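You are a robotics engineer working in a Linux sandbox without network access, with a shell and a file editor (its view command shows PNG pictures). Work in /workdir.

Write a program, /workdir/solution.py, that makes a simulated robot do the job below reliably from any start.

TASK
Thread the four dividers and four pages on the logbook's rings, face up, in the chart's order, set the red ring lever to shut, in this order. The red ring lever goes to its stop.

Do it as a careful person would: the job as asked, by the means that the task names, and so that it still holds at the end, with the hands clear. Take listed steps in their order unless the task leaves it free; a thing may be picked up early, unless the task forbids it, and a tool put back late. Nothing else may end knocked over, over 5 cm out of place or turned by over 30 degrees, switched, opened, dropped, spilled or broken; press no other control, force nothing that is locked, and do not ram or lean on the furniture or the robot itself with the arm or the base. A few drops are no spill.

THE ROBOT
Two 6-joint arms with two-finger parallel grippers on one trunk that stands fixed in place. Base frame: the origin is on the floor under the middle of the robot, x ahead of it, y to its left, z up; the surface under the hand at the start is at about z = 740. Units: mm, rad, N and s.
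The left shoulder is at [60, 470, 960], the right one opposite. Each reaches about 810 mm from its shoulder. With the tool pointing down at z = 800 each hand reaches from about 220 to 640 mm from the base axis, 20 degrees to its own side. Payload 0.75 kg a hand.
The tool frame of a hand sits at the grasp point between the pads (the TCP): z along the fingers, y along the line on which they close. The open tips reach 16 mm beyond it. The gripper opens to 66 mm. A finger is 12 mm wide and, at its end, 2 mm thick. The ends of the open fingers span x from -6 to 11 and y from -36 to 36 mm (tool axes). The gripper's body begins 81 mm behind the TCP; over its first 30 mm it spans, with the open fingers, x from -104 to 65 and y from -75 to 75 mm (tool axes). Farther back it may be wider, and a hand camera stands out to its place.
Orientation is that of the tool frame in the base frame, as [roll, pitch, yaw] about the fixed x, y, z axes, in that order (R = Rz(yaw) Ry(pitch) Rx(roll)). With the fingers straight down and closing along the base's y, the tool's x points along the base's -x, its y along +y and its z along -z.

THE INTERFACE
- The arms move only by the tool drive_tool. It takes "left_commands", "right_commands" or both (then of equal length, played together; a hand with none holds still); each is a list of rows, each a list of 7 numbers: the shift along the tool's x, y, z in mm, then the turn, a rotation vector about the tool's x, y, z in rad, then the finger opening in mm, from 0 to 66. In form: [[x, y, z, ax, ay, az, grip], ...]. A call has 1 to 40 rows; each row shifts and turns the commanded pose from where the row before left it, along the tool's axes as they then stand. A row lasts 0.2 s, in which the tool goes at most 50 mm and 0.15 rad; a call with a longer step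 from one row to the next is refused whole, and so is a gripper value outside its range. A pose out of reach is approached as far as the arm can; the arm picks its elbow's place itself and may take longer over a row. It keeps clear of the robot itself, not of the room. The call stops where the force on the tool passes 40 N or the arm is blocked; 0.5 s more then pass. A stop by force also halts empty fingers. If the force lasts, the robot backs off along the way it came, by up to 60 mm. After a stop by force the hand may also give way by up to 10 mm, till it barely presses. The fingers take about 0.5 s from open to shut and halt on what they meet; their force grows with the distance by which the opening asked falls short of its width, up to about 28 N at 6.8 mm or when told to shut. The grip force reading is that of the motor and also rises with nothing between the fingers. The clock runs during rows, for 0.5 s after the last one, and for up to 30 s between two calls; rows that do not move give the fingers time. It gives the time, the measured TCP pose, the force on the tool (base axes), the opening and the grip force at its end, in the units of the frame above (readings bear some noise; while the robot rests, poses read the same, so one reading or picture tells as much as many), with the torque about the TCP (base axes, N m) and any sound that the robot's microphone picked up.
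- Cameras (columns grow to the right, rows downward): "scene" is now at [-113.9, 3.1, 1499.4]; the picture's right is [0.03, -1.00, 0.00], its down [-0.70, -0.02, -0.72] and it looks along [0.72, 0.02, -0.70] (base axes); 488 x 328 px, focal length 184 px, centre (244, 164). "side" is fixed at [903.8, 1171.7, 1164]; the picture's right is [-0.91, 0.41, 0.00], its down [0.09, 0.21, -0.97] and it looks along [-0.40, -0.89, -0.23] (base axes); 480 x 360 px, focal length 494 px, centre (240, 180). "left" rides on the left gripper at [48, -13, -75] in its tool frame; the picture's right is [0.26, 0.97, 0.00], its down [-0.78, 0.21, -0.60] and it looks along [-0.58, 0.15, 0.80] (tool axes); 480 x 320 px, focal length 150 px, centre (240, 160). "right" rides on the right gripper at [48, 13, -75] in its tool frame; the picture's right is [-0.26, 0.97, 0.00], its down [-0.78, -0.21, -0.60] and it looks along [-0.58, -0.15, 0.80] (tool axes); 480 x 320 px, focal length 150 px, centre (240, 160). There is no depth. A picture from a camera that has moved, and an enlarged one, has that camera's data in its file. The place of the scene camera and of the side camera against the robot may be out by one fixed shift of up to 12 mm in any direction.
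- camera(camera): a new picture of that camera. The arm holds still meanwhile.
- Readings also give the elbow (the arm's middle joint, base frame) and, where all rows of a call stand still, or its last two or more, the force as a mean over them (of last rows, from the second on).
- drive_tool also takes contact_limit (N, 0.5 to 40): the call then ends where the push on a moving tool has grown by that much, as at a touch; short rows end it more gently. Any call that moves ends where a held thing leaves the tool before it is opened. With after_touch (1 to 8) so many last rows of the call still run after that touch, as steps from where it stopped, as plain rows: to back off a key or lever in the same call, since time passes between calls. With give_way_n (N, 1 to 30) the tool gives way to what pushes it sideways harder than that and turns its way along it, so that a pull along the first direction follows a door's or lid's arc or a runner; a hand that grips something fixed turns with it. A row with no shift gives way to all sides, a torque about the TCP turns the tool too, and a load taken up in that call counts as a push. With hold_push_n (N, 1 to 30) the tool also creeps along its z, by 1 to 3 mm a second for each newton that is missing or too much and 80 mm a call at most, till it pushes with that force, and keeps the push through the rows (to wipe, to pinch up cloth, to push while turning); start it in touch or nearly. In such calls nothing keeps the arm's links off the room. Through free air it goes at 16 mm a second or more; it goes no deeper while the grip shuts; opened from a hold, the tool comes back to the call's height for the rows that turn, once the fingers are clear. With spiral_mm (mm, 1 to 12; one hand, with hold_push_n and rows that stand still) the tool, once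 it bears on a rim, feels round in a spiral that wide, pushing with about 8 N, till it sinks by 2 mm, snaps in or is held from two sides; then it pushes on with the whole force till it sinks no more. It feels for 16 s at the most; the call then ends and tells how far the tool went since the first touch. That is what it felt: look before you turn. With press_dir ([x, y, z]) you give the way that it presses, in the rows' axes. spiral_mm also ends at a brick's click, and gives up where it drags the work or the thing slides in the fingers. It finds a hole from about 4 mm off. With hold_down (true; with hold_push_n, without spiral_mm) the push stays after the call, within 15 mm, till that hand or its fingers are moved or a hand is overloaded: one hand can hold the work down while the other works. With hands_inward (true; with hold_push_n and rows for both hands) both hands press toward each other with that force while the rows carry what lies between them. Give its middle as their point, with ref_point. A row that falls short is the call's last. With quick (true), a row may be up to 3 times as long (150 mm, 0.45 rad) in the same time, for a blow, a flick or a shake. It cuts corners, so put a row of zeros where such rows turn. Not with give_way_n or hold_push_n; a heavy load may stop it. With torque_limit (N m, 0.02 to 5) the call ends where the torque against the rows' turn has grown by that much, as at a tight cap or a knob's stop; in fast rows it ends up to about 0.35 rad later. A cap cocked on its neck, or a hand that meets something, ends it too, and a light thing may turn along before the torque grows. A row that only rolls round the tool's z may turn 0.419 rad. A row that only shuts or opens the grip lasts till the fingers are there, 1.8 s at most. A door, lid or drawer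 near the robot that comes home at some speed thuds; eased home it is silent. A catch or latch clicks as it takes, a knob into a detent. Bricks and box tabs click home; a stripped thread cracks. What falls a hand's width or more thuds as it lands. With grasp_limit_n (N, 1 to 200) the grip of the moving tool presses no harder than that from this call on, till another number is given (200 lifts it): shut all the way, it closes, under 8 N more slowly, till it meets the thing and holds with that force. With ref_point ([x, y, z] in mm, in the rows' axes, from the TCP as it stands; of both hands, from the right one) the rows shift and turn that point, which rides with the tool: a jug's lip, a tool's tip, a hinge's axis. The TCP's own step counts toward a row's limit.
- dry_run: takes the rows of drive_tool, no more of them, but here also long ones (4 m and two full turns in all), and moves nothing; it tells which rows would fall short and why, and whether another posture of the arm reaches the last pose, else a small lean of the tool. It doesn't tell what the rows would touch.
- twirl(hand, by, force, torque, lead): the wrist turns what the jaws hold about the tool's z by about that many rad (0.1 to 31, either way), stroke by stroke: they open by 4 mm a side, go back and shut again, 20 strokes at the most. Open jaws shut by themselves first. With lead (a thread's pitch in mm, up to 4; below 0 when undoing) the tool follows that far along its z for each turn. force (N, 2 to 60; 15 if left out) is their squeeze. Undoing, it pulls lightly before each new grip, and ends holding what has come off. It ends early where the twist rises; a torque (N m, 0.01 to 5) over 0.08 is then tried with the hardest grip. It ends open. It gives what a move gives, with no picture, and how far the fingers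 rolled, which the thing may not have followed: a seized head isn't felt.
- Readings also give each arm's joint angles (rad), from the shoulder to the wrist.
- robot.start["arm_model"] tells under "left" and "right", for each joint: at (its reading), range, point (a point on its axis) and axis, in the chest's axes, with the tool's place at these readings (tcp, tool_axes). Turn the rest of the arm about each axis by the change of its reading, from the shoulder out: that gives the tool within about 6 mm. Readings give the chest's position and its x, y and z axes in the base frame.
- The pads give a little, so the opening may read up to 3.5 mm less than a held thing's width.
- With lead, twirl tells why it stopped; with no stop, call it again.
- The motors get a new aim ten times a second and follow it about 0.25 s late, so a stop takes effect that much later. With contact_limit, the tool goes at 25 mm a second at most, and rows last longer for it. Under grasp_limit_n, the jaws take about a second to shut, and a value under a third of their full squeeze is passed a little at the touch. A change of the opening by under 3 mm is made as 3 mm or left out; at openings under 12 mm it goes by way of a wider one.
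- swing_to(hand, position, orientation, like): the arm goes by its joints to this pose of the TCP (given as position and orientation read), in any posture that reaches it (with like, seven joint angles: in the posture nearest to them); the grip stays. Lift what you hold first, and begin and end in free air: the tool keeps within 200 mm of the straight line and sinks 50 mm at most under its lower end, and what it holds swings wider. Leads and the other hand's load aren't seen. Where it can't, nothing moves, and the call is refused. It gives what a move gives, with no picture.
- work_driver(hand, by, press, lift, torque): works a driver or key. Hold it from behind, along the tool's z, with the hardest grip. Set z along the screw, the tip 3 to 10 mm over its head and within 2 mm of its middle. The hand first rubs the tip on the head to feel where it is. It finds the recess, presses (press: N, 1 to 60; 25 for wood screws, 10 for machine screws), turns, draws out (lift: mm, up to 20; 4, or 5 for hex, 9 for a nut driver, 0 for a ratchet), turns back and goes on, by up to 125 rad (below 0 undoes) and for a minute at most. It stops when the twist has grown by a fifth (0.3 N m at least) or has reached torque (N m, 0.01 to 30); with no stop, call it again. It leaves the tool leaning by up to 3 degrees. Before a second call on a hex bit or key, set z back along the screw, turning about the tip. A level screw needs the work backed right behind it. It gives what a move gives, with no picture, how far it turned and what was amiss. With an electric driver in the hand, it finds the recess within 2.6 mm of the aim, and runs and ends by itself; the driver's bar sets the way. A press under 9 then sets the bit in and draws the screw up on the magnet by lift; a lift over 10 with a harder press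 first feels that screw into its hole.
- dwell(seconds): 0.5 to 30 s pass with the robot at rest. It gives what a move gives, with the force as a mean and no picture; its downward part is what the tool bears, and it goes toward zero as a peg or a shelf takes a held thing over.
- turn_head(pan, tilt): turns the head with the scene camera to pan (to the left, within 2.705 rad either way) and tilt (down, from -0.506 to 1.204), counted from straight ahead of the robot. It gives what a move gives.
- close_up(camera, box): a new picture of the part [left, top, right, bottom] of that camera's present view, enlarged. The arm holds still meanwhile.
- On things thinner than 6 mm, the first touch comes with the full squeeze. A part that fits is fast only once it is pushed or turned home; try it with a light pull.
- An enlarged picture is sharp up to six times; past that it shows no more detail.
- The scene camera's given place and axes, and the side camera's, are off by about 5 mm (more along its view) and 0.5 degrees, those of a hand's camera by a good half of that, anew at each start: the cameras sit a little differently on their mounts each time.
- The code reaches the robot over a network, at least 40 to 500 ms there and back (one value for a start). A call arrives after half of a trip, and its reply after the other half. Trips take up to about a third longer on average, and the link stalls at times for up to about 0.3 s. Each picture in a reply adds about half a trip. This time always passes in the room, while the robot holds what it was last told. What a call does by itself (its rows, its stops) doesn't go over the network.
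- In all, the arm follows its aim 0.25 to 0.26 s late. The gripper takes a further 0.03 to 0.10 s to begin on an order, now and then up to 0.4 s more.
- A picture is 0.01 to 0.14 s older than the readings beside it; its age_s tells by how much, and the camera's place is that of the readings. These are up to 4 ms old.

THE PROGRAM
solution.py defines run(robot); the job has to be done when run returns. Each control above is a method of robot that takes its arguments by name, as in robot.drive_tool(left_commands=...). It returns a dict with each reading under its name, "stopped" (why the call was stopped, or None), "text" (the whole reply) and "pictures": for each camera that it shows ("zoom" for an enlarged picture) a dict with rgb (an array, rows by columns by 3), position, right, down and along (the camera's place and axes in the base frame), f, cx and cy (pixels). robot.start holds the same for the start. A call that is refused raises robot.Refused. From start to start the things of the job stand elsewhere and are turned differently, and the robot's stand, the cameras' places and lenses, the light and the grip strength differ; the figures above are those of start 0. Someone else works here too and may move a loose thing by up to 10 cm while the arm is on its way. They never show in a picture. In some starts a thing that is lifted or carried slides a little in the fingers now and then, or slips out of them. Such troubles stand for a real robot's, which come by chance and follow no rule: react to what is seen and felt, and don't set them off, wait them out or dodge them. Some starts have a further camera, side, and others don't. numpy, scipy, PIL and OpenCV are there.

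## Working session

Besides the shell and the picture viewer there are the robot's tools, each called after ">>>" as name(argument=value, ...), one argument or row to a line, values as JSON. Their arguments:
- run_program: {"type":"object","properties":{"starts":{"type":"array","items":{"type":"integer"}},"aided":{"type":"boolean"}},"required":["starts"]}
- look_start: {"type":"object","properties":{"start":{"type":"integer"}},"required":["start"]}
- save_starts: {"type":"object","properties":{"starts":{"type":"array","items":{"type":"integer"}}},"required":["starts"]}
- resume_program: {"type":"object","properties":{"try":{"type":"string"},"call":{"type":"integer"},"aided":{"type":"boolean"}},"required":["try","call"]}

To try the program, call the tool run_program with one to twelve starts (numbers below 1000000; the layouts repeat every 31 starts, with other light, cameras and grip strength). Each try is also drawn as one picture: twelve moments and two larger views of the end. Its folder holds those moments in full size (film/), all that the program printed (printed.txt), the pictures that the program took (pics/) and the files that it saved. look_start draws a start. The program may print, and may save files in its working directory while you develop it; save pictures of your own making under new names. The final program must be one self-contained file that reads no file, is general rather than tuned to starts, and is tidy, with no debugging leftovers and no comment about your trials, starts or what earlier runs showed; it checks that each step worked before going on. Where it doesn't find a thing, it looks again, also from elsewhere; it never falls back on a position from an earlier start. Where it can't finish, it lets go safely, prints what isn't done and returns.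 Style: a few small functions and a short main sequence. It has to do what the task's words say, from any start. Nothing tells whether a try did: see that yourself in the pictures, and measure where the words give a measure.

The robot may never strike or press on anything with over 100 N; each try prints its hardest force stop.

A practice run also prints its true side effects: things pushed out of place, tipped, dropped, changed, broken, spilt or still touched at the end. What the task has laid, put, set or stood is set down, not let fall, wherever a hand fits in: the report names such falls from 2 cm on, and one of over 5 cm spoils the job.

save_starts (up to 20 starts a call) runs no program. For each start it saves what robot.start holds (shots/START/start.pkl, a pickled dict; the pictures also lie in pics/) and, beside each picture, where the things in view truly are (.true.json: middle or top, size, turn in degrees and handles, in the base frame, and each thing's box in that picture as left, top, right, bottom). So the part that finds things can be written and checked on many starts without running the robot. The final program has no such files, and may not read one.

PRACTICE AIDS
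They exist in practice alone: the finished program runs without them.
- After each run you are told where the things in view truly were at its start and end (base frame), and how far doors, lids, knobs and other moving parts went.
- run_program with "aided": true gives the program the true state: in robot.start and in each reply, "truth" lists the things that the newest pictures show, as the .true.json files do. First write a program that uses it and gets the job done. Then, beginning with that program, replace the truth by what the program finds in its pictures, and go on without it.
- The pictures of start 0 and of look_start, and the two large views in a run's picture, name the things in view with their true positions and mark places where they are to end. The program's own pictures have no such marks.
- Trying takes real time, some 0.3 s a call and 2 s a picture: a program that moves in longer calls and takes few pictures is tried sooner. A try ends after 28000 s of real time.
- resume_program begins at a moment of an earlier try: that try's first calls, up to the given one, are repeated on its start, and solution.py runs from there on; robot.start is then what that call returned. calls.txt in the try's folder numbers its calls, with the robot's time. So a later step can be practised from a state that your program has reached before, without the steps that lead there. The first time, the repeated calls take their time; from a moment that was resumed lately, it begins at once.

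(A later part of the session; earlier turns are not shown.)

View /tmp/a.png

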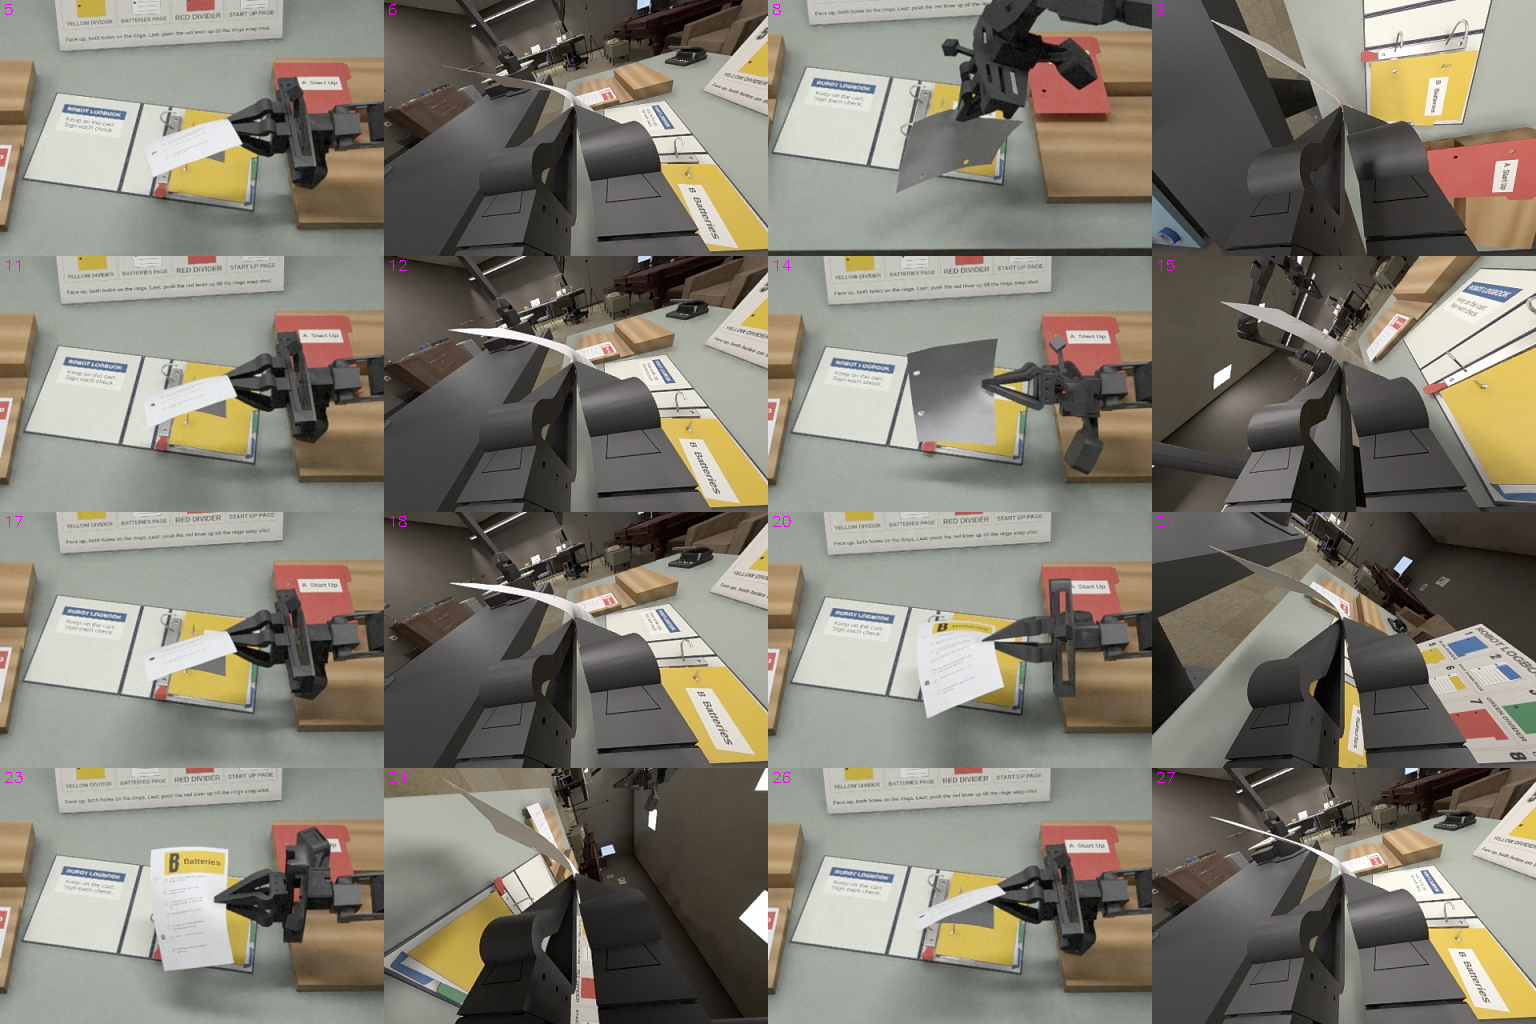

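```bash
cd /workdir && ls && wc -l src/* && cat src/a_base.py src/b_arm.py
```

```text
__pycache__
cases
dev
old
pics
runs
shots
solution.py
src
start0
  249 src/a_base.py
  191 src/b_arm.py
  301 src/c_see.py
   42 src/d_room.py
  408 src/e_job.py
 1191 total
"""File four dividers and four pages on the logbook's rings, then shut the rings.

Units are mm and rad, poses are 4 x 4 matrices. A sheet's frame has its origin between
its two holes, x toward its heading and z out of its face; the binder's frame lies
likewise between its two posts. The world frame is the base frame as the scene camera
sees it; each arm is calibrated against that by its own camera.
"""
from contextlib import suppress
from copy import deepcopy
from itertools import chain, product
from operator import itemgetter

import cv2
import numpy as np
from numpy.linalg import inv, norm
from scipy.spatial.transform import Rotation

TABLE = 740.0
LEVEL = {"binder": TABLE + 2.6, "page": TABLE + 21.7, "divider": TABLE + 47.0}
COLOURS = ("red", "yellow", "green", "blue")
TINT = {"white": (0, .3, .7), "dark": (-.3, -.4, -.3),
        "red": (1, -1, 0), "yellow": (0, 1, -1), "green": (-1, 1, 0), "blue": (-1, 0, 1)}
TIP = np.array([3.0, 0.0, 16.0])  # where the fingertips meet, in the tool frame


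class Trouble(Exception):
    """A step did not work."""


# ---------------------------------------------------------------- geometry

def turn(vector):
    return cv2.Rodrigues(np.array(vector, float))[0]


def turn_vector(matrix):
    return Rotation.from_matrix(matrix[:3, :3]).as_rotvec()


def swivel(start, end):
    """The least turn that takes one direction to the other."""
    axis = np.cross(start, end)
    return turn(axis / (norm(axis) + 1e-12) * np.arctan2(norm(axis), np.dot(start, end)))


def frame(place=(0, 0, 0), axes=np.eye(3)):
    pose = np.eye(4)
    pose[:3, :3], pose[:3, 3] = axes, place
    return pose


def step(twist):
    return frame(twist[:3], turn(twist[3:6]))


def twist_of(pose):
    return np.r_[pose[:3, 3], turn_vector(pose)]


def span(first, second):
    """By how many mm two poses differ, for things the size of a sheet."""
    twist = twist_of(inv(first) @ second)
    return max(norm(twist[:3]), 80 * norm(twist[3:]))


def flat(x, y, yaw, z=0.0):
    return frame((x, y, z), turn([0, 0, yaw]))


def put(pose, points):
    return np.asarray(points, float) @ pose[:3, :3].T + pose[:3, 3]


def grid(*spans):
    return np.stack(np.meshgrid(*[np.linspace(*span) for span in spans]), -1).reshape(-1, len(spans))


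def tool_at(tip, heading, pitch, roll):
    """The tool pose with the fingertips at tip. Angles are in degrees; at a roll of 0
    the tool's y points up, at 180 down, and at 90 its x points up."""
    heading, pitch, roll = np.radians([heading, pitch, roll])
    level = np.array([[0, 0, 1], [1, 0, 0], [0, 1, 0]], float)
    axes = turn([0, 0, heading]) @ turn([0, pitch, 0]) @ level @ turn([0, 0, roll])
    return frame(tip, axes) @ frame(-TIP)


# ---------------------------------------------------------------- fitting outlines to pictures

def white_balance(rgb):
    """The gains that give the lightest pixels short of overexposure the usual colour of paper."""
    pixels = rgb[rgb.max(2) < 250]
    lightest = pixels[pixels.min(1) >= np.percentile(pixels.min(1), 97)]
    return np.float32((224, 220, 210)) / np.median(lightest, 0)


class View:
    """A picture and its camera, colour-balanced by itself or like an earlier view of that camera.
    Pixels that are not free are left out of every fit."""

    def __init__(self, picture, like=None):
        axes = np.column_stack([picture[key] for key in ("right", "down", "along")])
        self.pose = frame(picture["position"], Rotation.from_matrix(axes).as_matrix())
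        self.f, self.centre = picture["f"], np.array([picture["cx"], picture["cy"]])
        self.rgb = cv2.GaussianBlur(picture["rgb"].astype(np.float32), (0, 0), .7)
        self.gains = like.gains if like else white_balance(self.rgb)
        self.rgb *= self.gains
        self.size = np.array(self.rgb.shape[1::-1])
        self.free = np.ones(self.rgb.shape[:2], np.float32)

    def pixel(self, points, pose=None):
        pose = self.pose if pose is None else pose
        local = (np.asarray(points, float) - pose[:3, 3]) @ pose[:3, :3]
        return self.centre + self.f * local[..., :2] / np.maximum(local[..., 2:], .01)

    def hide(self, points, margin=4):
        """Leave out the part of the picture that a thing with these points covers."""
        points = points[put(inv(self.pose), points)[:, 2] > 5]
        if len(points) > 2:
            hull = cv2.convexHull(self.pixel(points).astype(np.int32))
            cv2.polylines(cv2.fillConvexPoly(self.free, hull, 0), [hull], True, 0, 2 * margin)


def sample(image, pixels):
    """The image's values at a 2-d grid of pixel places; zero outside it."""
    at = (np.clip(pixels, -99, 9999) - .5).astype(np.float32)
    return cv2.remap(image, at[..., 0], at[..., 1], cv2.INTER_LINEAR)


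def edge_line(corners, tint, gap=6.0):
    """Rows of (point, tangent, tint) along a line that has this tint on its left."""
    corners = np.array([(*corner, 0)[:3] for corner in corners], float)
    rows = []
    for a, b in zip(corners, corners[1:]):
        count = max(1, int(norm(b - a) / gap))
        rows += [np.r_[a + (b - a) * (k + .5) / count, (b - a) / norm(b - a), TINT[tint]]
                 for k in range(count)]
    return np.array(rows)


def edge_box(x0, x1, y0, y1, tint, gap=6.0):
    return edge_line([(x0, y0), (x1, y0), (x1, y1), (x0, y1), (x0, y0)], tint, gap)


def hole_rim(tint):
    angles = np.linspace(0, -2 * np.pi, 17)
    return edge_line(4 * np.c_[np.cos(angles), np.sin(angles)], tint)


def punched(edges, rim):
    return np.concatenate([edges] + [placed(frame(hole), rim) for hole in HOLES])


def placed(pose, edges):
    return np.c_[put(pose, edges[:, :3]), edges[:, 3:6] @ pose[:3, :3].T, edges[:, 6:]]


def showing(view, poses, edges):
    """How well the edges show at each of these camera poses."""
    at, ahead = (view.pixel((points - poses[:, None, :3, 3]) @ poses[:, :3, :3], np.eye(4))
                 for points in (edges[..., :3], edges[..., :3] + edges[..., 3:6]))
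    length = norm(ahead - at, axis=2, keepdims=True) + 1e-9
    across = 3 * (ahead - at)[..., ::-1] * [-1, 1] / length
    drop = ((sample(view.rgb, at - across) - sample(view.rgb, at + across)) * edges[..., 6:]).sum(2)
    free = sample(view.free, at - across) * sample(view.free, at + across)
    return (np.clip(drop, -40, 40) * free * np.minimum(length[..., 0], .2)).sum(1)


def match_edges(view, pose, edges, reach):
    """Seek each edge point's step within reach pixels: (found, pixel, normal, in view)."""
    at = view.pixel(edges[:, :3], pose)
    along = view.pixel(edges[:, :3] + .2 * edges[:, 3:6], pose) - at
    along /= norm(along, axis=1, keepdims=True) + 1e-9
    normal = along[:, ::-1] * [-1, 1]
    offsets = np.arange(-reach - 1, reach + 1.1, .5)
    places = at[:, None] + offsets[:, None] * normal[:, None]
    colour = sum(sample(view.rgb, places + k * along[:, None]) for k in (-1, 0, 1)) / 3
    free = sample(view.free, places) > .99
    drop = ((colour[:, :-2] - colour[:, 2:]) * edges[:, None, 6:]).sum(2)
    before, here, after = drop[:, :-2], drop[:, 1:-1], drop[:, 2:]
    peak = (here >= before) & (here > after) & (here > 4) & free[:, :-4] & free[:, 4:]
    offsets = offsets[2:-2]
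    best = np.arange(len(at)), (here * peak * np.exp(-.5 * (offsets / (reach + 1)) ** 2)).argmax(1)
    bend = np.minimum(before[best] - 2 * here[best] + after[best], -1e-6)
    offset = offsets[best[1]] + .25 * (before[best] - after[best]) / bend
    return peak[best], at + offset[:, None] * normal, normal, free[:, free.shape[1] // 2]


class Fit:
    """Fit numbers x, expected within their spread about zero, so that model(x), a list of
    (view, camera pose, edges), lies on the pictures."""

    def __init__(self, model, spread, reaches=(10, 7, 4, 2, 2), start=0):
        spread = np.array(spread, float)
        self.x = np.zeros(len(spread)) + start
        for reach in reaches:
            matches = [match_edges(*part, reach) for part in model(self.x)]

            def misfit(x):
                return np.concatenate([
                    ((view.pixel(edges[ok, :3], pose) - pixel[ok]) * normal[ok]).sum(1)
                    for (view, pose, edges), (ok, pixel, normal, _) in zip(model(x), matches)])

            now = misfit(self.x)
            slopes = np.column_stack([(misfit(self.x + d / 1e3) - now) * 1e3 for d in np.diag(spread)])
            change = np.zeros(len(spread))
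            for scale in np.geomspace(1.5 * reach, max(.8, reach / 3), 6):
                weight = (1 + ((now + slopes @ change) / scale) ** 2) ** -2 / (.3 + reach / 4) ** 2
                firmness = slopes.T @ (slopes * weight[:, None]) + np.eye(len(spread))
                change = -np.linalg.solve(firmness, slopes.T @ (weight * now) + self.x / spread)
            self.x = self.x + change * spread
        self.seen = np.concatenate([match[3] for match in matches])
        self.near = np.concatenate([match[0] for match in matches])
        self.hit = self.near.copy()
        self.hit[self.near] = abs(misfit(self.x)) < 1.2
        self.share = (self.hit & self.seen).sum() / max(self.seen.sum(), 1)
        self.covariance = inv(firmness) * np.outer(spread, spread)


def seek(model, spread, count=1500, reaches=(10, 8, 5, 3, 2, 2)):
    """The best of several fits, started from the most promising of many guesses."""
    def scores(guesses):
        shown = 0
        for parts in zip(*map(model, guesses)):
            views, poses, edges = zip(*parts)
            shown += showing(views[0], np.array(poses), edges[0] if edges[0] is edges[1] else np.array(edges))
        return shown / (1 + norm(np.divide(guesses, spread), axis=1) ** 2 / 100)

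    guesses = np.random.default_rng(0).normal(size=(count, len(spread))) * spread
    promise = np.concatenate([scores(some) for some in np.array_split(guesses, count // 250)])
    fits = [Fit(model, spread, reaches, x) for x in (0, *guesses[promise.argsort()[-count // 500:]])]
    return fits[scores([fit.x for fit in fits]).argmax()]


def outline_of(kind, colour):
    if kind == "page":
        return np.r_[edge_box(-85.5, 85.5, -98, 10, "white"), edge_box(44, 79.5, -94, -11, colour)]
    if kind == "divider":
        return edge_box(-85.5, 85.5, -98, 20, colour)
    return np.concatenate([edge_box(-92, 92, *span, "white")
                           for span in ((-107.2, 42.8), (49, 92.5), (99, 247))])


BINDER = ("binder", "white")
SHEETS = [(kind, colour) for kind in ("divider", "page") for colour in COLOURS]
OUTLINE = {thing: outline_of(*thing) for thing in SHEETS + [BINDER]}
TAB_AT_FOOT = ("divider", "blue")
LEFT_EDGE = {"page": 10, "divider": 20}
HOLES = np.array([(-40.0, 0, 0), (40.0, 0, 0)])
POSTS = HOLES + (0, 0, 30)  # their tips

# ---------------------------------------------------------------- the arms

def finger_outline(opening):
    lines = []
    for s in (1, -1):
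        y = opening / 2
        back = [(14.85, s * (y + 17.6), -19), (7.8, s * (y + 2.1), 16)]
        pad = [(7.8, s * y, 16), (-1.95, s * y, 16), (-20.4, s * (y + 5.1), -34)]
        lines += [edge_line(line[::s], "dark", 1.7) for line in (back, pad)]
    return np.concatenate(lines)


class Arm:
    """One arm. Its readings are off by some degrees, so it is steered through a model of
    those errors that is fitted anew whenever its camera has found where the hand truly is."""

    JOINTS = [0, 1, 3, 4, 5, 6]
    # joint offsets, joint sag per N m, shift and turn of the base, shift and turn of the tool
    SPREAD = np.repeat([.05, .01, 5, .005, 2.5, .005], [6, 6, 3, 3, 3, 3])
    DRIFT = np.repeat([.004, 0, 0, 0, .7, .003], [6, 6, 3, 3, 3, 3])

    def __init__(self, robot, side):
        self.robot, self.side, self.sign = robot, side, 1 if side == "left" else -1
        start, model = robot.start, robot.start["arm_model"][side]
        chest = frame(start["chest position"])
        self.points = put(chest, model["point"])[self.JOINTS]
        self.axes = np.array(model["axis"])[self.JOINTS]
        self.axes /= norm(self.axes, axis=1, keepdims=True)
        self.zero = np.array(model["at"])[self.JOINTS]
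        self.limits = np.array(model["range"])[self.JOINTS].T + [[.03], [-.03]]
        axes = Rotation.from_matrix(np.array(model["tool_axes"]).T).as_matrix()
        self.home = chest @ frame(model["tcp"], axes)
        self.errors, self.doubt = np.zeros(len(self.SPREAD)), np.diag(self.SPREAD ** 2)
        self.slack = np.array([[3, 22, 5, 6, 8, 3], [3, 8, 5, 1, 0, 3]]) / 1e3
        self.opening, self.empty_width = 66, 0
        self.note(start)
        self.aim = self.reading
        view = self.whole = View(start["pictures"][side])
        self.given_mount, fingers = inv(self.reading) @ view.pose, finger_outline(self.width)
        fit = Fit(lambda x: [(view, frame(x) @ self.given_mount, fingers)], [3] * 3, (14, 10, 7, 4, 2, 2))
        self.mount = frame(fit.x) @ self.given_mount

    def note(self, reply):
        value = {key[len(self.side) + 1:]: reply[key] for key in reply if key.startswith(self.side)}
        self.q, self.width = np.array(value["joint angles"])[self.JOINTS], value["width"]
        self.force = np.array(value["force"])  # debug
        self.read(frame(value["position"], Rotation.from_euler("xyz", value["orientation"]).as_matrix()))

    def read(self, pose):
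        self.reading, self.q = pose, self.solve(pose, self.q, true=False)[0]

    def chain(self, q):
        """The tool's pose as it would be read, and each joint's point and axis."""
        pose, points, axes = np.eye(4), [], []
        for point, axis, angle in zip(self.points, self.axes, q - self.zero):
            points.append(pose[:3, :3] @ point + pose[:3, 3])
            axes.append(pose[:3, :3] @ axis)
            bend = turn(axis * angle)
            pose = pose @ frame(point - bend @ point, bend)
        return pose @ self.home, np.array(points), np.array(axes)

    def loads(self, q):
        """Roughly the torque of the arm's weight on each joint, in N m."""
        pose, points, axes = self.chain(q)
        weights = ((points[2], 8, 2), (points[4], 7, 3), (put(pose, (-10, 0, -110)), 10, 6))
        torque = np.zeros(6)
        for centre, weight, count in weights:
            lever = (centre - points) / 1e3
            torque[:count] += (weight * (axes[:, 1] * lever[:, 0] - axes[:, 0] * lever[:, 1]))[:count]
        return torque

    def true_at(self, q, errors=None, loads=None):
        errors = self.errors if errors is None else errors
        loads = self.loads(q) if loads is None else loads
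        return step(errors[12:18]) @ self.chain(q + errors[:6] + errors[6:12] * loads)[0] @ step(errors[18:])

    @property
    def pose(self):
        return self.true_at(self.q)

    def solve(self, goal, q, true=True):
        """Joint readings near q that bring the tool to the goal, and by how much they miss it."""
        for _ in range(40):
            pose, points, axes = self.chain(q)
            pose = self.true_at(q) if true else pose
            miss = np.r_[goal[:3, 3] - pose[:3, 3], 200 * turn_vector(goal[:3, :3] @ pose[:3, :3].T)]
            if norm(miss) < .02:
                break
            slopes = np.r_[np.cross(axes, pose[:3, 3] - points).T, 200 * axes.T]
            change = np.linalg.solve(slopes.T @ slopes + 25 * np.eye(6), slopes.T @ miss)
            q = np.clip(q + change * min(1, .4 / abs(change).max()), *self.limits)
        return q, norm(miss)

    def posture(self, goal):
        """Joint readings for the goal with the wrist bent the way it is at the start, or None."""
        for roll in (0, 1.5, -1.5):
            q, miss = self.solve(goal, np.array([.4, .3, 1.8, roll, 1, -roll]))
            if miss < .5 and q[4] > .15 and q[2] > .45:
                return q
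        return None

    def is_near(self, goal):
        """Whether the arm gets to the goal without rolling its wrist far round."""
        q = self.posture(goal)
        return q is not None and abs(q - self.q).max() < 1.5

    def commands(self, postures):
        aims = [self.aim] + [self.chain(q)[0] for q in postures]
        rows = [[*twist_of(inv(a) @ b).tolist(), float(self.opening)] for a, b in zip(aims, aims[1:])]
        return {self.side + "_commands": rows}

    def play(self, postures):
        for first in range(0, len(postures), 40):
            some = postures[first:first + 40]
            reply = self.robot.drive_tool(**self.commands(some))
            self.note(reply)
            self.aim = self.chain(some[-1])[0]
            if reply["stopped"] or "out of reach" in reply["text"]:
                self.aim = self.reading
                raise Trouble(f"the {self.side} arm was stopped: {reply['stopped'] or 'out of reach'}")

    def anchor(self):
        """Set the aim outright, since moves are relative and one that fell short leaves it unknown."""
        angles = Rotation.from_matrix(self.aim[:3, :3]).as_euler("xyz")
        self.note(self.robot.swing_to(hand=self.side, position=self.aim[:3, 3].tolist(),
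                                      orientation=angles.tolist(), like=np.insert(self.q, 2, 0).tolist()))

    def reaches(self, *goals):
        """Whether the arm can take these poses in turn without meeting the robot itself."""
        postures = [self.posture(goal) for goal in goals]
        if any(q is None for q in postures):
            return False
        way = [*np.linspace(self.aimed(), postures[0], 20), *postures[1:]]
        return "short" not in self.robot.dry_run(**self.commands(way))["text"]

    def next_posture(self, goal, q):
        q, miss = self.solve(goal, q)
        if miss > 1:
            raise Trouble(f"a way is out of the {self.side} arm's reach")
        return q

    def aimed(self):
        return self.solve(self.aim, self.q, true=False)[0]

    def swing(self, goal):
        """Go to the goal by the joints."""
        first, last = self.aimed(), self.posture(goal)
        if last is None:
            raise Trouble(f"a pose is out of the {self.side} arm's reach")
        way = [self.chain(q)[0] for q in np.linspace(first, last, 9)]
        steps = np.array([twist_of(inv(a) @ b) for a, b in zip(way, way[1:])])
        count = 8 * max(norm(steps[:, :3], axis=1).max() / 42, norm(steps[:, 3:], axis=1).max() / .13)
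        self.play(np.linspace(first, last, int(count) + 2)[1:])

    def go(self, *goals, pace=30):
        """Go straight through the goals, by pace mm a row."""
        postures = [self.aimed()]
        for goal in goals:
            pose = self.true_at(postures[-1])
            twist = twist_of(inv(pose) @ goal)
            count = int(max(norm(twist[:3]) / pace, norm(twist[3:]) / min(.12, pace / 200))) + 1
            for share in np.linspace(0, 1, count + 1)[1:]:
                postures.append(self.next_posture(pose @ step(twist * share), postures[-1]))
        self.play(postures[1:])

    def glide(self, *goals, pace=3):
        """Follow a short way closely: aim each joint ahead by the slack that friction leaves it."""
        postures, q = [], self.q
        for goal in goals:
            target = self.next_posture(goal, q)
            way = np.sign(target - q) * (abs(target - q) > .0012)
            index = (way > 0).astype(int), np.arange(6)
            count = int(max(span(self.true_at(q), goal) / pace, abs(target - q).max() / .04)) + 1
            postures += list(np.linspace(q, target, count + 1)[1:] + way * self.slack[index])
            q = target
        self.play(postures + postures[-1:] * 2 + [q + (self.slack[1] - self.slack[0]) / 2])
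        self.slack[index] = np.clip(self.slack[index] + .5 * way * (q - self.q), -.01, .035)

    def settle(self, goal, within, tries=3, pace=10):
        for _ in range(tries):
            if span(self.pose, goal) > within:
                self.glide(goal, pace=pace)

    def jaws(self, opening):
        self.opening = opening
        self.play([self.aimed()] * 2)

    @property
    def holds(self):
        return self.opening == 0 and self.width > self.empty_width + .08
```

```bash
cd /workdir && cat src/e_job.py
```

```text
# ---------------------------------------------------------------- the job

HANGING = frame((360, 24, 935), turn([0, np.pi / 2, 0]))  # hung upright, even a page stays flat
RELEASE = 30  # the opening at which a sheet is let go
# The holes' way onto the posts, as (to the left, up) from their tips. A page is hooked on
# and drawn back a little, because it would buckle if it were pushed.
STROKE = {"divider": [(0, 6), (0, -21)], "page": [(3.7, 2.6), (-3, -3.7), (-4.5, -16)]}
# Ways of a fingertip in the binder's frame. Aimed under the spine, the soft arm presses on it lightly.
SPINE_WAY = [(20, 66, 80), (20, 66, 2), (20, 70, -13)]
LEVER_WAY = [(-108, 33, 12), (-100, 33, 4), (-91, 33, 3), (-88, 33, 12), (-83, 33, 22)]


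def raised(pose, height):
    return frame((0, 0, height)) @ pose


def backed(pose, distance):
    return pose @ frame((0, 0, -distance))


def side_grip(arm, kind, x, depth, z=0, heading=90, pitch=0, roll=0):
    """A grip on the edge of a sheet that faces this arm, in the sheet's frame."""
    if arm.side == "left":
        return tool_at((x, LEFT_EDGE[kind] - depth, z), -heading, pitch, 180 - roll)
    return tool_at((x, depth - 98, z), heading, pitch, roll)


def park(arm):
    arm.opening = 66
    arm.swing(tool_at((330, 470 * arm.sign, 1030), 0, 90, -90))


class Job:
    def __init__(self, robot):
        self.left, self.right = Arm(robot, "left"), Arm(robot, "right")
        self.scene, self.failures = Scene(robot), (Trouble, robot.Refused)
        self.places, self.blocks, self.order, self.tried = self.scene.places, [], [], []
        self.sheet, self.pile = None, 0  # the sheet in hand, and how many are filed, each 1 mm high

    def look_around(self):
        """Find everything, and read the order off the chart."""
        for arm in (self.left, self.right):
            arm.jaws(0)
            arm.empty_width = arm.width
            debug("empty", arm.width)
            park(arm)
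        self.scene.survey()
        self.blocks = [box for colour in COLOURS for box in rack_boxes(self.places["page", colour])]
        self.order = self.scene.read_chart()

    def obstacles(self, but=None):
        """What a hand has to keep clear of; the overhanging edge of a page gives a little."""
        lying = [sheet_box(kind, raised(pose, -4 * (kind == "page")))
                 for (kind, colour), pose in self.places.items() if (kind, colour) not in (BINDER, but)]
        return FURNITURE + self.blocks + lying

    def choose_grip(self, arm, thing):
        """The pinch on the sheet's overhanging corner that leaves most room, and its opening."""
        kind, sheet = thing[0], self.places[thing]
        corner = put(sheet @ side_grip(arm, kind, -85.5, 0), TIP)
        others = [box for box in self.obstacles(thing) if gap_to([corner], [box]) < 200]
        shapes = {opening: hand_points(arm.sign, opening) for opening in (26, 34, 42)}

        def rate(angles, inset, depth, sink, opening):
            grip = sheet @ side_grip(arm, kind, inset - 85.5, depth, -sink, *angles)
            fingers, body = (put(grip, points) for points in shapes[opening])
            room = min(9, 2 * gap_to(fingers, [sheet_box(kind, sheet)]), gap_to(fingers, others),
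                       gap_to(np.r_[body, body - 25 * grip[:3, 2]], others) - 7)
            bite = (put(grip, TIP) - corner) @ grip[:3, 2]
            rating = room + .3 * inset + .7 * min(bite, 15 if kind == "page" else 13) + 8 * abs(grip[2, 1])
            return rating * (room > 2), angles, grip, opening

        details = list(product((8, 12), (12, 15, 18), (1, 4), shapes))
        choices = [max((rate(angles, *detail) for detail in details), key=itemgetter(0))
                   for angles in product(range(30, 91, 12), range(36, 61, 8), (0, 15, 30))]
        choices.sort(key=lambda choice: 3 * self.tried.count((thing, choice[1])) - choice[0])
        for rating, angles, grip, opening in choices:
            astray = frame((-8, 0, -15)) @ grip
            if rating and arm.reaches(raised(backed(grip, 30), 70), backed(astray, 35), astray):
                debug("grip", thing, angles, opening, round(rating, 1))
                self.tried.append((thing, angles))
                return grip, opening
        raise Trouble("there is no room to take hold of it")

    def pick(self, thing):
        """Lift the sheet by a corner."""
        place = self.scene.locate(thing)
        arm = self.left if place[1, 3] > 0 else self.right
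        grip, opening = self.choose_grip(arm, thing)
        arm.swing(raised(backed(grip, 30), 70))
        fix_hand(arm, self.scene)
        arm.opening = opening
        arm.go(raised(backed(grip, 30), 8))
        view = fix_hand(arm, self.scene)
        if not view or not lies_at(view, thing, place):
            raise Trouble("it is not where it was seen")
        for lower, back in ((5, 24), (4, 10), (0, 0)):  # the lower finger has to pass under the edge
            arm.settle(grip @ frame((0, lower * arm.sign, -back)), 1.5)
        if span(arm.pose, grip) > 5:
            raise Trouble("the fingers do not get round its corner")
        pick_snap(self, arm, thing)  # debug
        if thing[0] == "page":  # lift the corner first, so that the slanting pinch does not crease it
            arm.jaws(8)
            pick_snap(self, arm, thing)  # debug
            arm.glide(raised(grip, 7) @ frame((0, -9 * arm.sign, 0)), pace=6)
            pick_snap(self, arm, thing)  # debug
        arm.jaws(0)
        pick_snap(self, arm, thing)  # debug
        if not arm.holds:
            raise Trouble("the fingers missed it")
        self.sheet = HeldSheet(thing, arm, self.places.pop(thing))
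        arm.go(raised(grip, 40), frame((40, -30 * arm.sign, 1000 - place[2, 3])) @ grip, pace=20)

    def hand_over(self):
        """Pass the sheet to the other hand. That takes it near its foot, where there is most
        room beside the binder, but a page has to be threaded by the middle of its edge."""
        sheet, giver = self.sheet, self.sheet.arm
        taker = self.right if giver is self.left else self.left
        grip = side_grip(taker, sheet.thing[0], 0 if taker is self.right and sheet.thing[0] == "page" else -60, 20)
        taker.opening = 56
        sheet.flatten()
        giver.swing(sheet.tool_for(HANGING))
        taker.swing(backed(HANGING @ grip, 65))
        fix_hand(giver, self.scene, sheet)
        fix_hand(taker, self.scene, sheet)
        sheet.locate(self.scene)
        if span(sheet.pose(), HANGING) > 30 and giver.reaches(sheet.tool_for(HANGING)):
            giver.go(sheet.tool_for(HANGING), pace=12)
            sheet.locate(self.scene)
        place = sheet.pose()
        taker.go(backed(place @ grip, 35), place @ grip, pace=15)
        taker.settle(place @ grip, 2, 2)
        taker.jaws(0)
        debug("width", giver.width, taker.width)
        if not taker.holds:
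            raise Trouble("the other hand missed it")
        self.sheet = HeldSheet(sheet.thing, taker, place)
        giver.jaws(50)
        giver.go(backed(giver.pose, 60))

    def room_at(self, pose):
        """How far the open right hand would be from anything but the binder."""
        return gap_to(put(pose, np.concatenate(hand_points(self.right.sign, RELEASE))), self.obstacles())

    def first_clear(self, ways, room):
        """The first of these lists of poses that the right hand reaches with this room to spare."""
        for poses in ways:
            if all(self.room_at(pose) > room and self.right.is_near(pose) for pose in poses):
                debug("pitch", round(-np.degrees(np.arcsin(poses[0][2, 2]))))
                return poses
        raise Trouble("there is no room for the hand beside the binder")

    def watch_posts(self):
        """Put the left hand's camera where it sees the posts from the side, past its own fingers."""
        binder = self.places[BINDER]
        for distance, slope, heading in ((190, 45, 0), (200, 38, 15), (230, 33, 20), (270, 30, 25), (330, 28, 25)):
            eye = POSTS.mean(0) + distance * np.array([0, np.cos(np.radians(slope)), np.sin(np.radians(slope))])
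            pose = binder @ tool_at(eye, heading - 90, slope + 10, -90) @ frame(TIP - self.left.mount[:3, 3])
            if self.left.reaches(pose):
                debug("watch", distance)
                self.left.opening = 66
                return self.left.swing(pose)
        raise Trouble("the left hand cannot get a view of the posts")

    def bring_to_posts(self):
        arm, sheet, binder = self.right, self.sheet, self.places[BINDER]
        above = binder @ tool_at((0, -5, 72), 90, 28, 0) @ frame(-sheet.drooping()[:3, 3])
        arm.swing(raised(backed(above, 60), 40))
        self.watch_posts()
        if apart(binder, self.scene.locate(BINDER)) > 8:
            raise Trouble("the binder has been moved")
        fix_hand(self.left, self.scene, sheet)
        arm.go(above)
        sheet.held = sheet.drooping()
        fix_hand(arm, self.scene, sheet)

    def holes(self):
        """Where the sheet's holes are from the posts' tips, in the binder's axes."""
        holes = self.sheet.find_holes(self.scene, self.left)
        debug("holes", (put(inv(self.places[BINDER]), holes) - POSTS).ravel())
        return put(inv(self.places[BINDER]), holes) - POSTS

    def aligned(self, holes, spot, tilt=0):
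        """The right hand's pose that brings these holes to a spot of the stroke."""
        binder, holes = self.places[BINDER], POSTS + holes
        turning = turn([-tilt, 0, 0]) @ swivel(holes[1] - holes[0], (1, 0, 0))
        move = frame(POSTS.mean(0) + (0, *spot), turning) @ frame(-holes.mean(0))
        return binder @ move @ inv(binder) @ self.right.pose

    def are_on(self, holes, depth):
        return self.sheet.seen_well and holes[:, 2].max() < -depth and abs(holes[:, :2]).max() < 3.8

    def stroke(self, first, *rest, depth):
        """Line the holes up and put them over the posts. Tells whether both are on by that depth."""
        holes = self.holes()
        for _ in range(5):
            if (holes[:, 1:] < (-4, 2)).all(1).any():  # its edge is caught behind a post
                return False
            self.right.settle(self.aligned(holes, first), .8)
            holes = self.holes()
            if (abs(holes - (0, *first)) < (1.2, 1.3, 2)).all():
                break
        way = [self.aligned(holes, spot) for spot in rest]
        way[-1] = raised(way[-1], max(0, 7 - self.room_at(way[-1])))
        for _ in range(4):
            self.right.glide(*way)
            holes = self.holes()
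            debug("HOLES", self.sheet.thing, _, holes.ravel(), round(rest[-1][1], 1))
            if self.are_on(holes, depth):
                return True
            way = [self.aligned(holes * (1, 1, 0), (-1, -2))]  # draws on a page that rests on the tips
            if self.sheet.thing[0] == "divider" or holes[:, 1].min() < -3.8 or self.room_at(*way) < 7:
                break
        return False

    def stays_on(self):
        """Loosen the pinch, so that the page springs back, and pinch it again if it has come off."""
        self.right.jaws(12)
        holes = self.holes()
        debug("LOOSE", holes.ravel(), self.sheet.seen_well)
        if self.are_on(holes, 5):
            return True
        self.right.jaws(0)
        return False

    def thread(self):
        """Hold the sheet as flat as the room allows, and try the stroke from above."""
        sheet, kind, start = self.sheet, self.sheet.thing[0], self.right.pose
        first, *_, last = spots = STROKE[kind]
        for shortfall in (4, 5, 6, 8):
            holes, hanging_free = self.holes(), (sheet.held, sheet.bend)
            low, = self.first_clear(([self.aligned(holes, last, tilt)] for tilt in np.arange(-.25, .35, .015)), 13)
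            above = frame(self.places[BINDER][:3, 1:3] @ np.subtract(first, last)) @ raised(low, 12)
            self.right.go(raised(above, 20), pace=10)
            self.right.glide(above, pace=5)
            if kind == "divider":  # its stiff edge has to end just above the pile, so as not to drop on it
                depth = POSTS[0, 2] - self.pile - 1 + LEFT_EDGE[kind] * low[2, 2]
                if self.stroke(first, (0, -depth), depth=depth - shortfall):
                    return
            elif self.stroke(*spots, depth=4.5) and self.stays_on():
                return
            self.right.glide(above, pace=5)
            self.right.go(start, pace=10)
            sheet.held, sheet.bend = hanging_free
        raise Trouble("its holes do not go onto the posts")

    def lay_down(self):
        """Let the threaded sheet's free edge down on the lower finger, and draw that out."""
        edge = -108 if self.sheet.thing == TAB_AT_FOOT else -98
        start, ends = (0, (0, -30, -60, -73)) if self.sheet.thing[0] == "page" else (-60, (-60, -73))
        poses = self.first_clear(
            ([raised(self.places[BINDER], self.pile) @ tool_at(tip, heading, pitch, 0) @ frame((0, RELEASE / 2, 0))
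              for tip in (((start + x) / 2, edge + 13, z / 2 + 22), (x, edge + 5, z), (x, edge - 14, z))]
             for z, x, heading, pitch in product(range(13, 55, 5), ends, (90, 70, 50), range(30, 61, 3))), 10)
        debug("lay", put(inv(self.places[BINDER]) @ poses[1], TIP - (0, RELEASE / 2, 0)) - (0, 0, self.pile))
        self.right.jaws(RELEASE)
        self.sheet = None
        self.right.glide(*poses, pace=7)
        self.right.go(raised(poses[-1], 50), raised(backed(poses[-1], 30), 110))

    def file(self, thing):
        if not self.sheet:
            self.pick(thing)
        self.hand_over()
        if self.sheet.arm is self.left:
            self.hand_over()
        self.bring_to_posts()
        self.thread()
        self.lay_down()
        park(self.left)
        park(self.right)

    def is_filed(self, thing):
        if self.sheet:
            return False
        binder = self.scene.locate(BINDER)
        pose = self.scene.check(thing, raised(binder, self.pile + 1), 0)[0]  # a wavy page's edges fit badly
        return pose is not None and apart(pose, binder) < 7

    def lever_way(self, binder):
        """Poses in which the right hand's lower finger goes under the lever's end, then pushes it up."""
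        for heading, pitch in product((10, 20, 30), range(44, 69, 4)):
            way = [binder @ tool_at(tip, heading, pitch, 180) @ frame((0, -RELEASE / 2, 0)) for tip in LEVER_WAY]
            astray = frame((15, 15, 0)) @ way[-1]
            if self.room_at(raised(way[0], 8)) > 10 and self.right.reaches(raised(way[0], 80), *way, astray):
                debug("lever pitch", pitch, heading)
                return way
        raise Trouble("the lever is out of reach")

    def hold_down(self, binder):
        """Press on the binder's spine with the left hand, if that reaches it."""
        for heading, pitch in ((-85, 55), (-80, 45), (-70, 45), (-60, 45), (-50, 45)):
            above, *way = [binder @ tool_at(tip, heading, pitch, -90) for tip in SPINE_WAY]
            if self.left.reaches(above, *way, frame((10, -10, 0)) @ way[-1]):
                debug("spine", heading, pitch)
                self.left.opening = 0
                self.left.swing(above)
                fix_hand(self.left, self.scene)
                return self.left.go(*way, pace=6)

    def shut_rings(self):
        """Push the lever up to its stop, while the other hand keeps the binder from rising with it."""
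        binder, arm = self.scene.locate(BINDER), self.right
        way = self.lever_way(binder)
        arm.swing(raised(way[0], 80))
        fix_hand(arm, self.scene)
        arm.go(raised(way[0], 30))
        view = fix_hand(arm, self.scene)
        if not view or not lies_at(view, BINDER, binder):
            raise Trouble("the binder is not where it was seen")
        arm.jaws(RELEASE)
        self.hold_down(binder)
        lever_snap(self, None)
        for pose in way:
            arm.settle(pose, 1.5, pace=2)
            lever_snap(self, pose)
        arm.go(backed(way[-1], 35), raised(backed(way[-1], 35), 60), pace=10)
        self.left.go(raised(self.left.pose, 80), pace=10)
        park(self.left)
        park(self.right)

    def rings_are_shut(self):
        """The shut lever stands up, so there is no red where the open one's end lies."""
        end = put(self.scene.locate(BINDER), grid((-98, -93, 3), (29, 35, 3), (11, 11, 1)))
        view = self.scene.view(end[0], 6)
        debug("red", sample(coloured(view, "red"), view.pixel(end)[None]).mean())
        return sample(coloured(view, "red"), view.pixel(end)[None]).mean() < .2

    def draw_back(self):
        """Get the hands clear after a step has failed; a sheet that is still held stays so."""
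        if self.sheet and not self.sheet.arm.holds:
            self.sheet = None
        holder = self.sheet and self.sheet.arm
        for arm in sorted((self.left, self.right), key=lambda arm: arm is holder):
            arm.doubt += np.diag(arm.SPREAD / 8) ** 2
            with suppress(*self.failures):
                if arm is not holder and arm.opening == 0:
                    arm.jaws(RELEASE)
                clear = raised(arm.pose, 40) if arm is holder else backed(arm.pose, 40)
                arm.go(clear, raised(clear, max(0, 950 - clear[2, 3])), pace=15)
            with suppress(*self.failures):
                if arm is holder:
                    arm.swing(self.sheet.tool_for(HANGING))
                else:
                    park(arm)
                arm.anchor()

    def free_spot(self):
        """A pose in which the held sheet's far edge just rests on the table, clear of everything else."""
        arm = self.sheet.arm
        self.sheet.flatten()
        hand, edges = np.concatenate(hand_points(arm.sign, RELEASE)), put(inv(arm.pose), self.sheet.outline())
        boxes = self.obstacles() + [rings_box(self.places[BINDER])]
        for pitch, x, y in product((15, 20, 25, 35, 45), (340, 410), range(-300, 251, 25)):
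            spot = tool_at((x, y, 0), -90 * arm.sign, pitch, 90 + 90 * arm.sign)
            spot = raised(spot, TABLE + self.pile + 5 - put(spot, edges)[:, 2].min())
            room = min(gap_to(put(spot, edges), boxes), gap_to(put(spot, hand), boxes) - 15)
            if room > 2 and arm.reaches(raised(spot, 140), spot):
                return spot
        raise Trouble("there is no free spot")

    def put_aside(self):
        """Set down a sheet that cannot be filed."""
        with suppress(*self.failures):
            spot = self.free_spot()
            self.sheet.arm.swing(raised(spot, 140))
            self.sheet.arm.go(spot, pace=10)
            self.sheet = None
        self.draw_back()

    def give_up(self, trouble):
        if self.sheet:
            self.put_aside()
        undone = [f"the {colour} {kind}" for kind, colour in (self.order or SHEETS)[self.pile:]]
        print(f"Stopped, because {trouble}. Not done:", ", ".join(undone + ["the ring lever."]))

    def report(self):
        if self.is_filed(self.order[-1]):
            print("All eight sheets are on the rings, and the rings are shut.")
        else:
            print("The rings are shut, but the sheets no longer lie flat in the binder.")

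    def achieve(self, action, done, tries=5):
        """Try the action till it is seen to be done."""
        for _ in range(tries):
            try:
                action()
            except self.failures as trouble:
                print("A step was broken off, because", trouble)
                debug("TROUBLE", trouble)
                self.draw_back()
            if done():
                return
        raise Trouble("a step failed again and again")


def run(robot):
    job = Job(robot)
    try:
        job.achieve(job.look_around, lambda: job.order)
        for thing in job.order:
            job.achieve(lambda: job.file(thing), lambda: job.is_filed(thing))
            job.pile += 1
        job.achieve(job.shut_rings, job.rings_are_shut)
        job.report()
    except job.failures as trouble:
        job.give_up(trouble)
```

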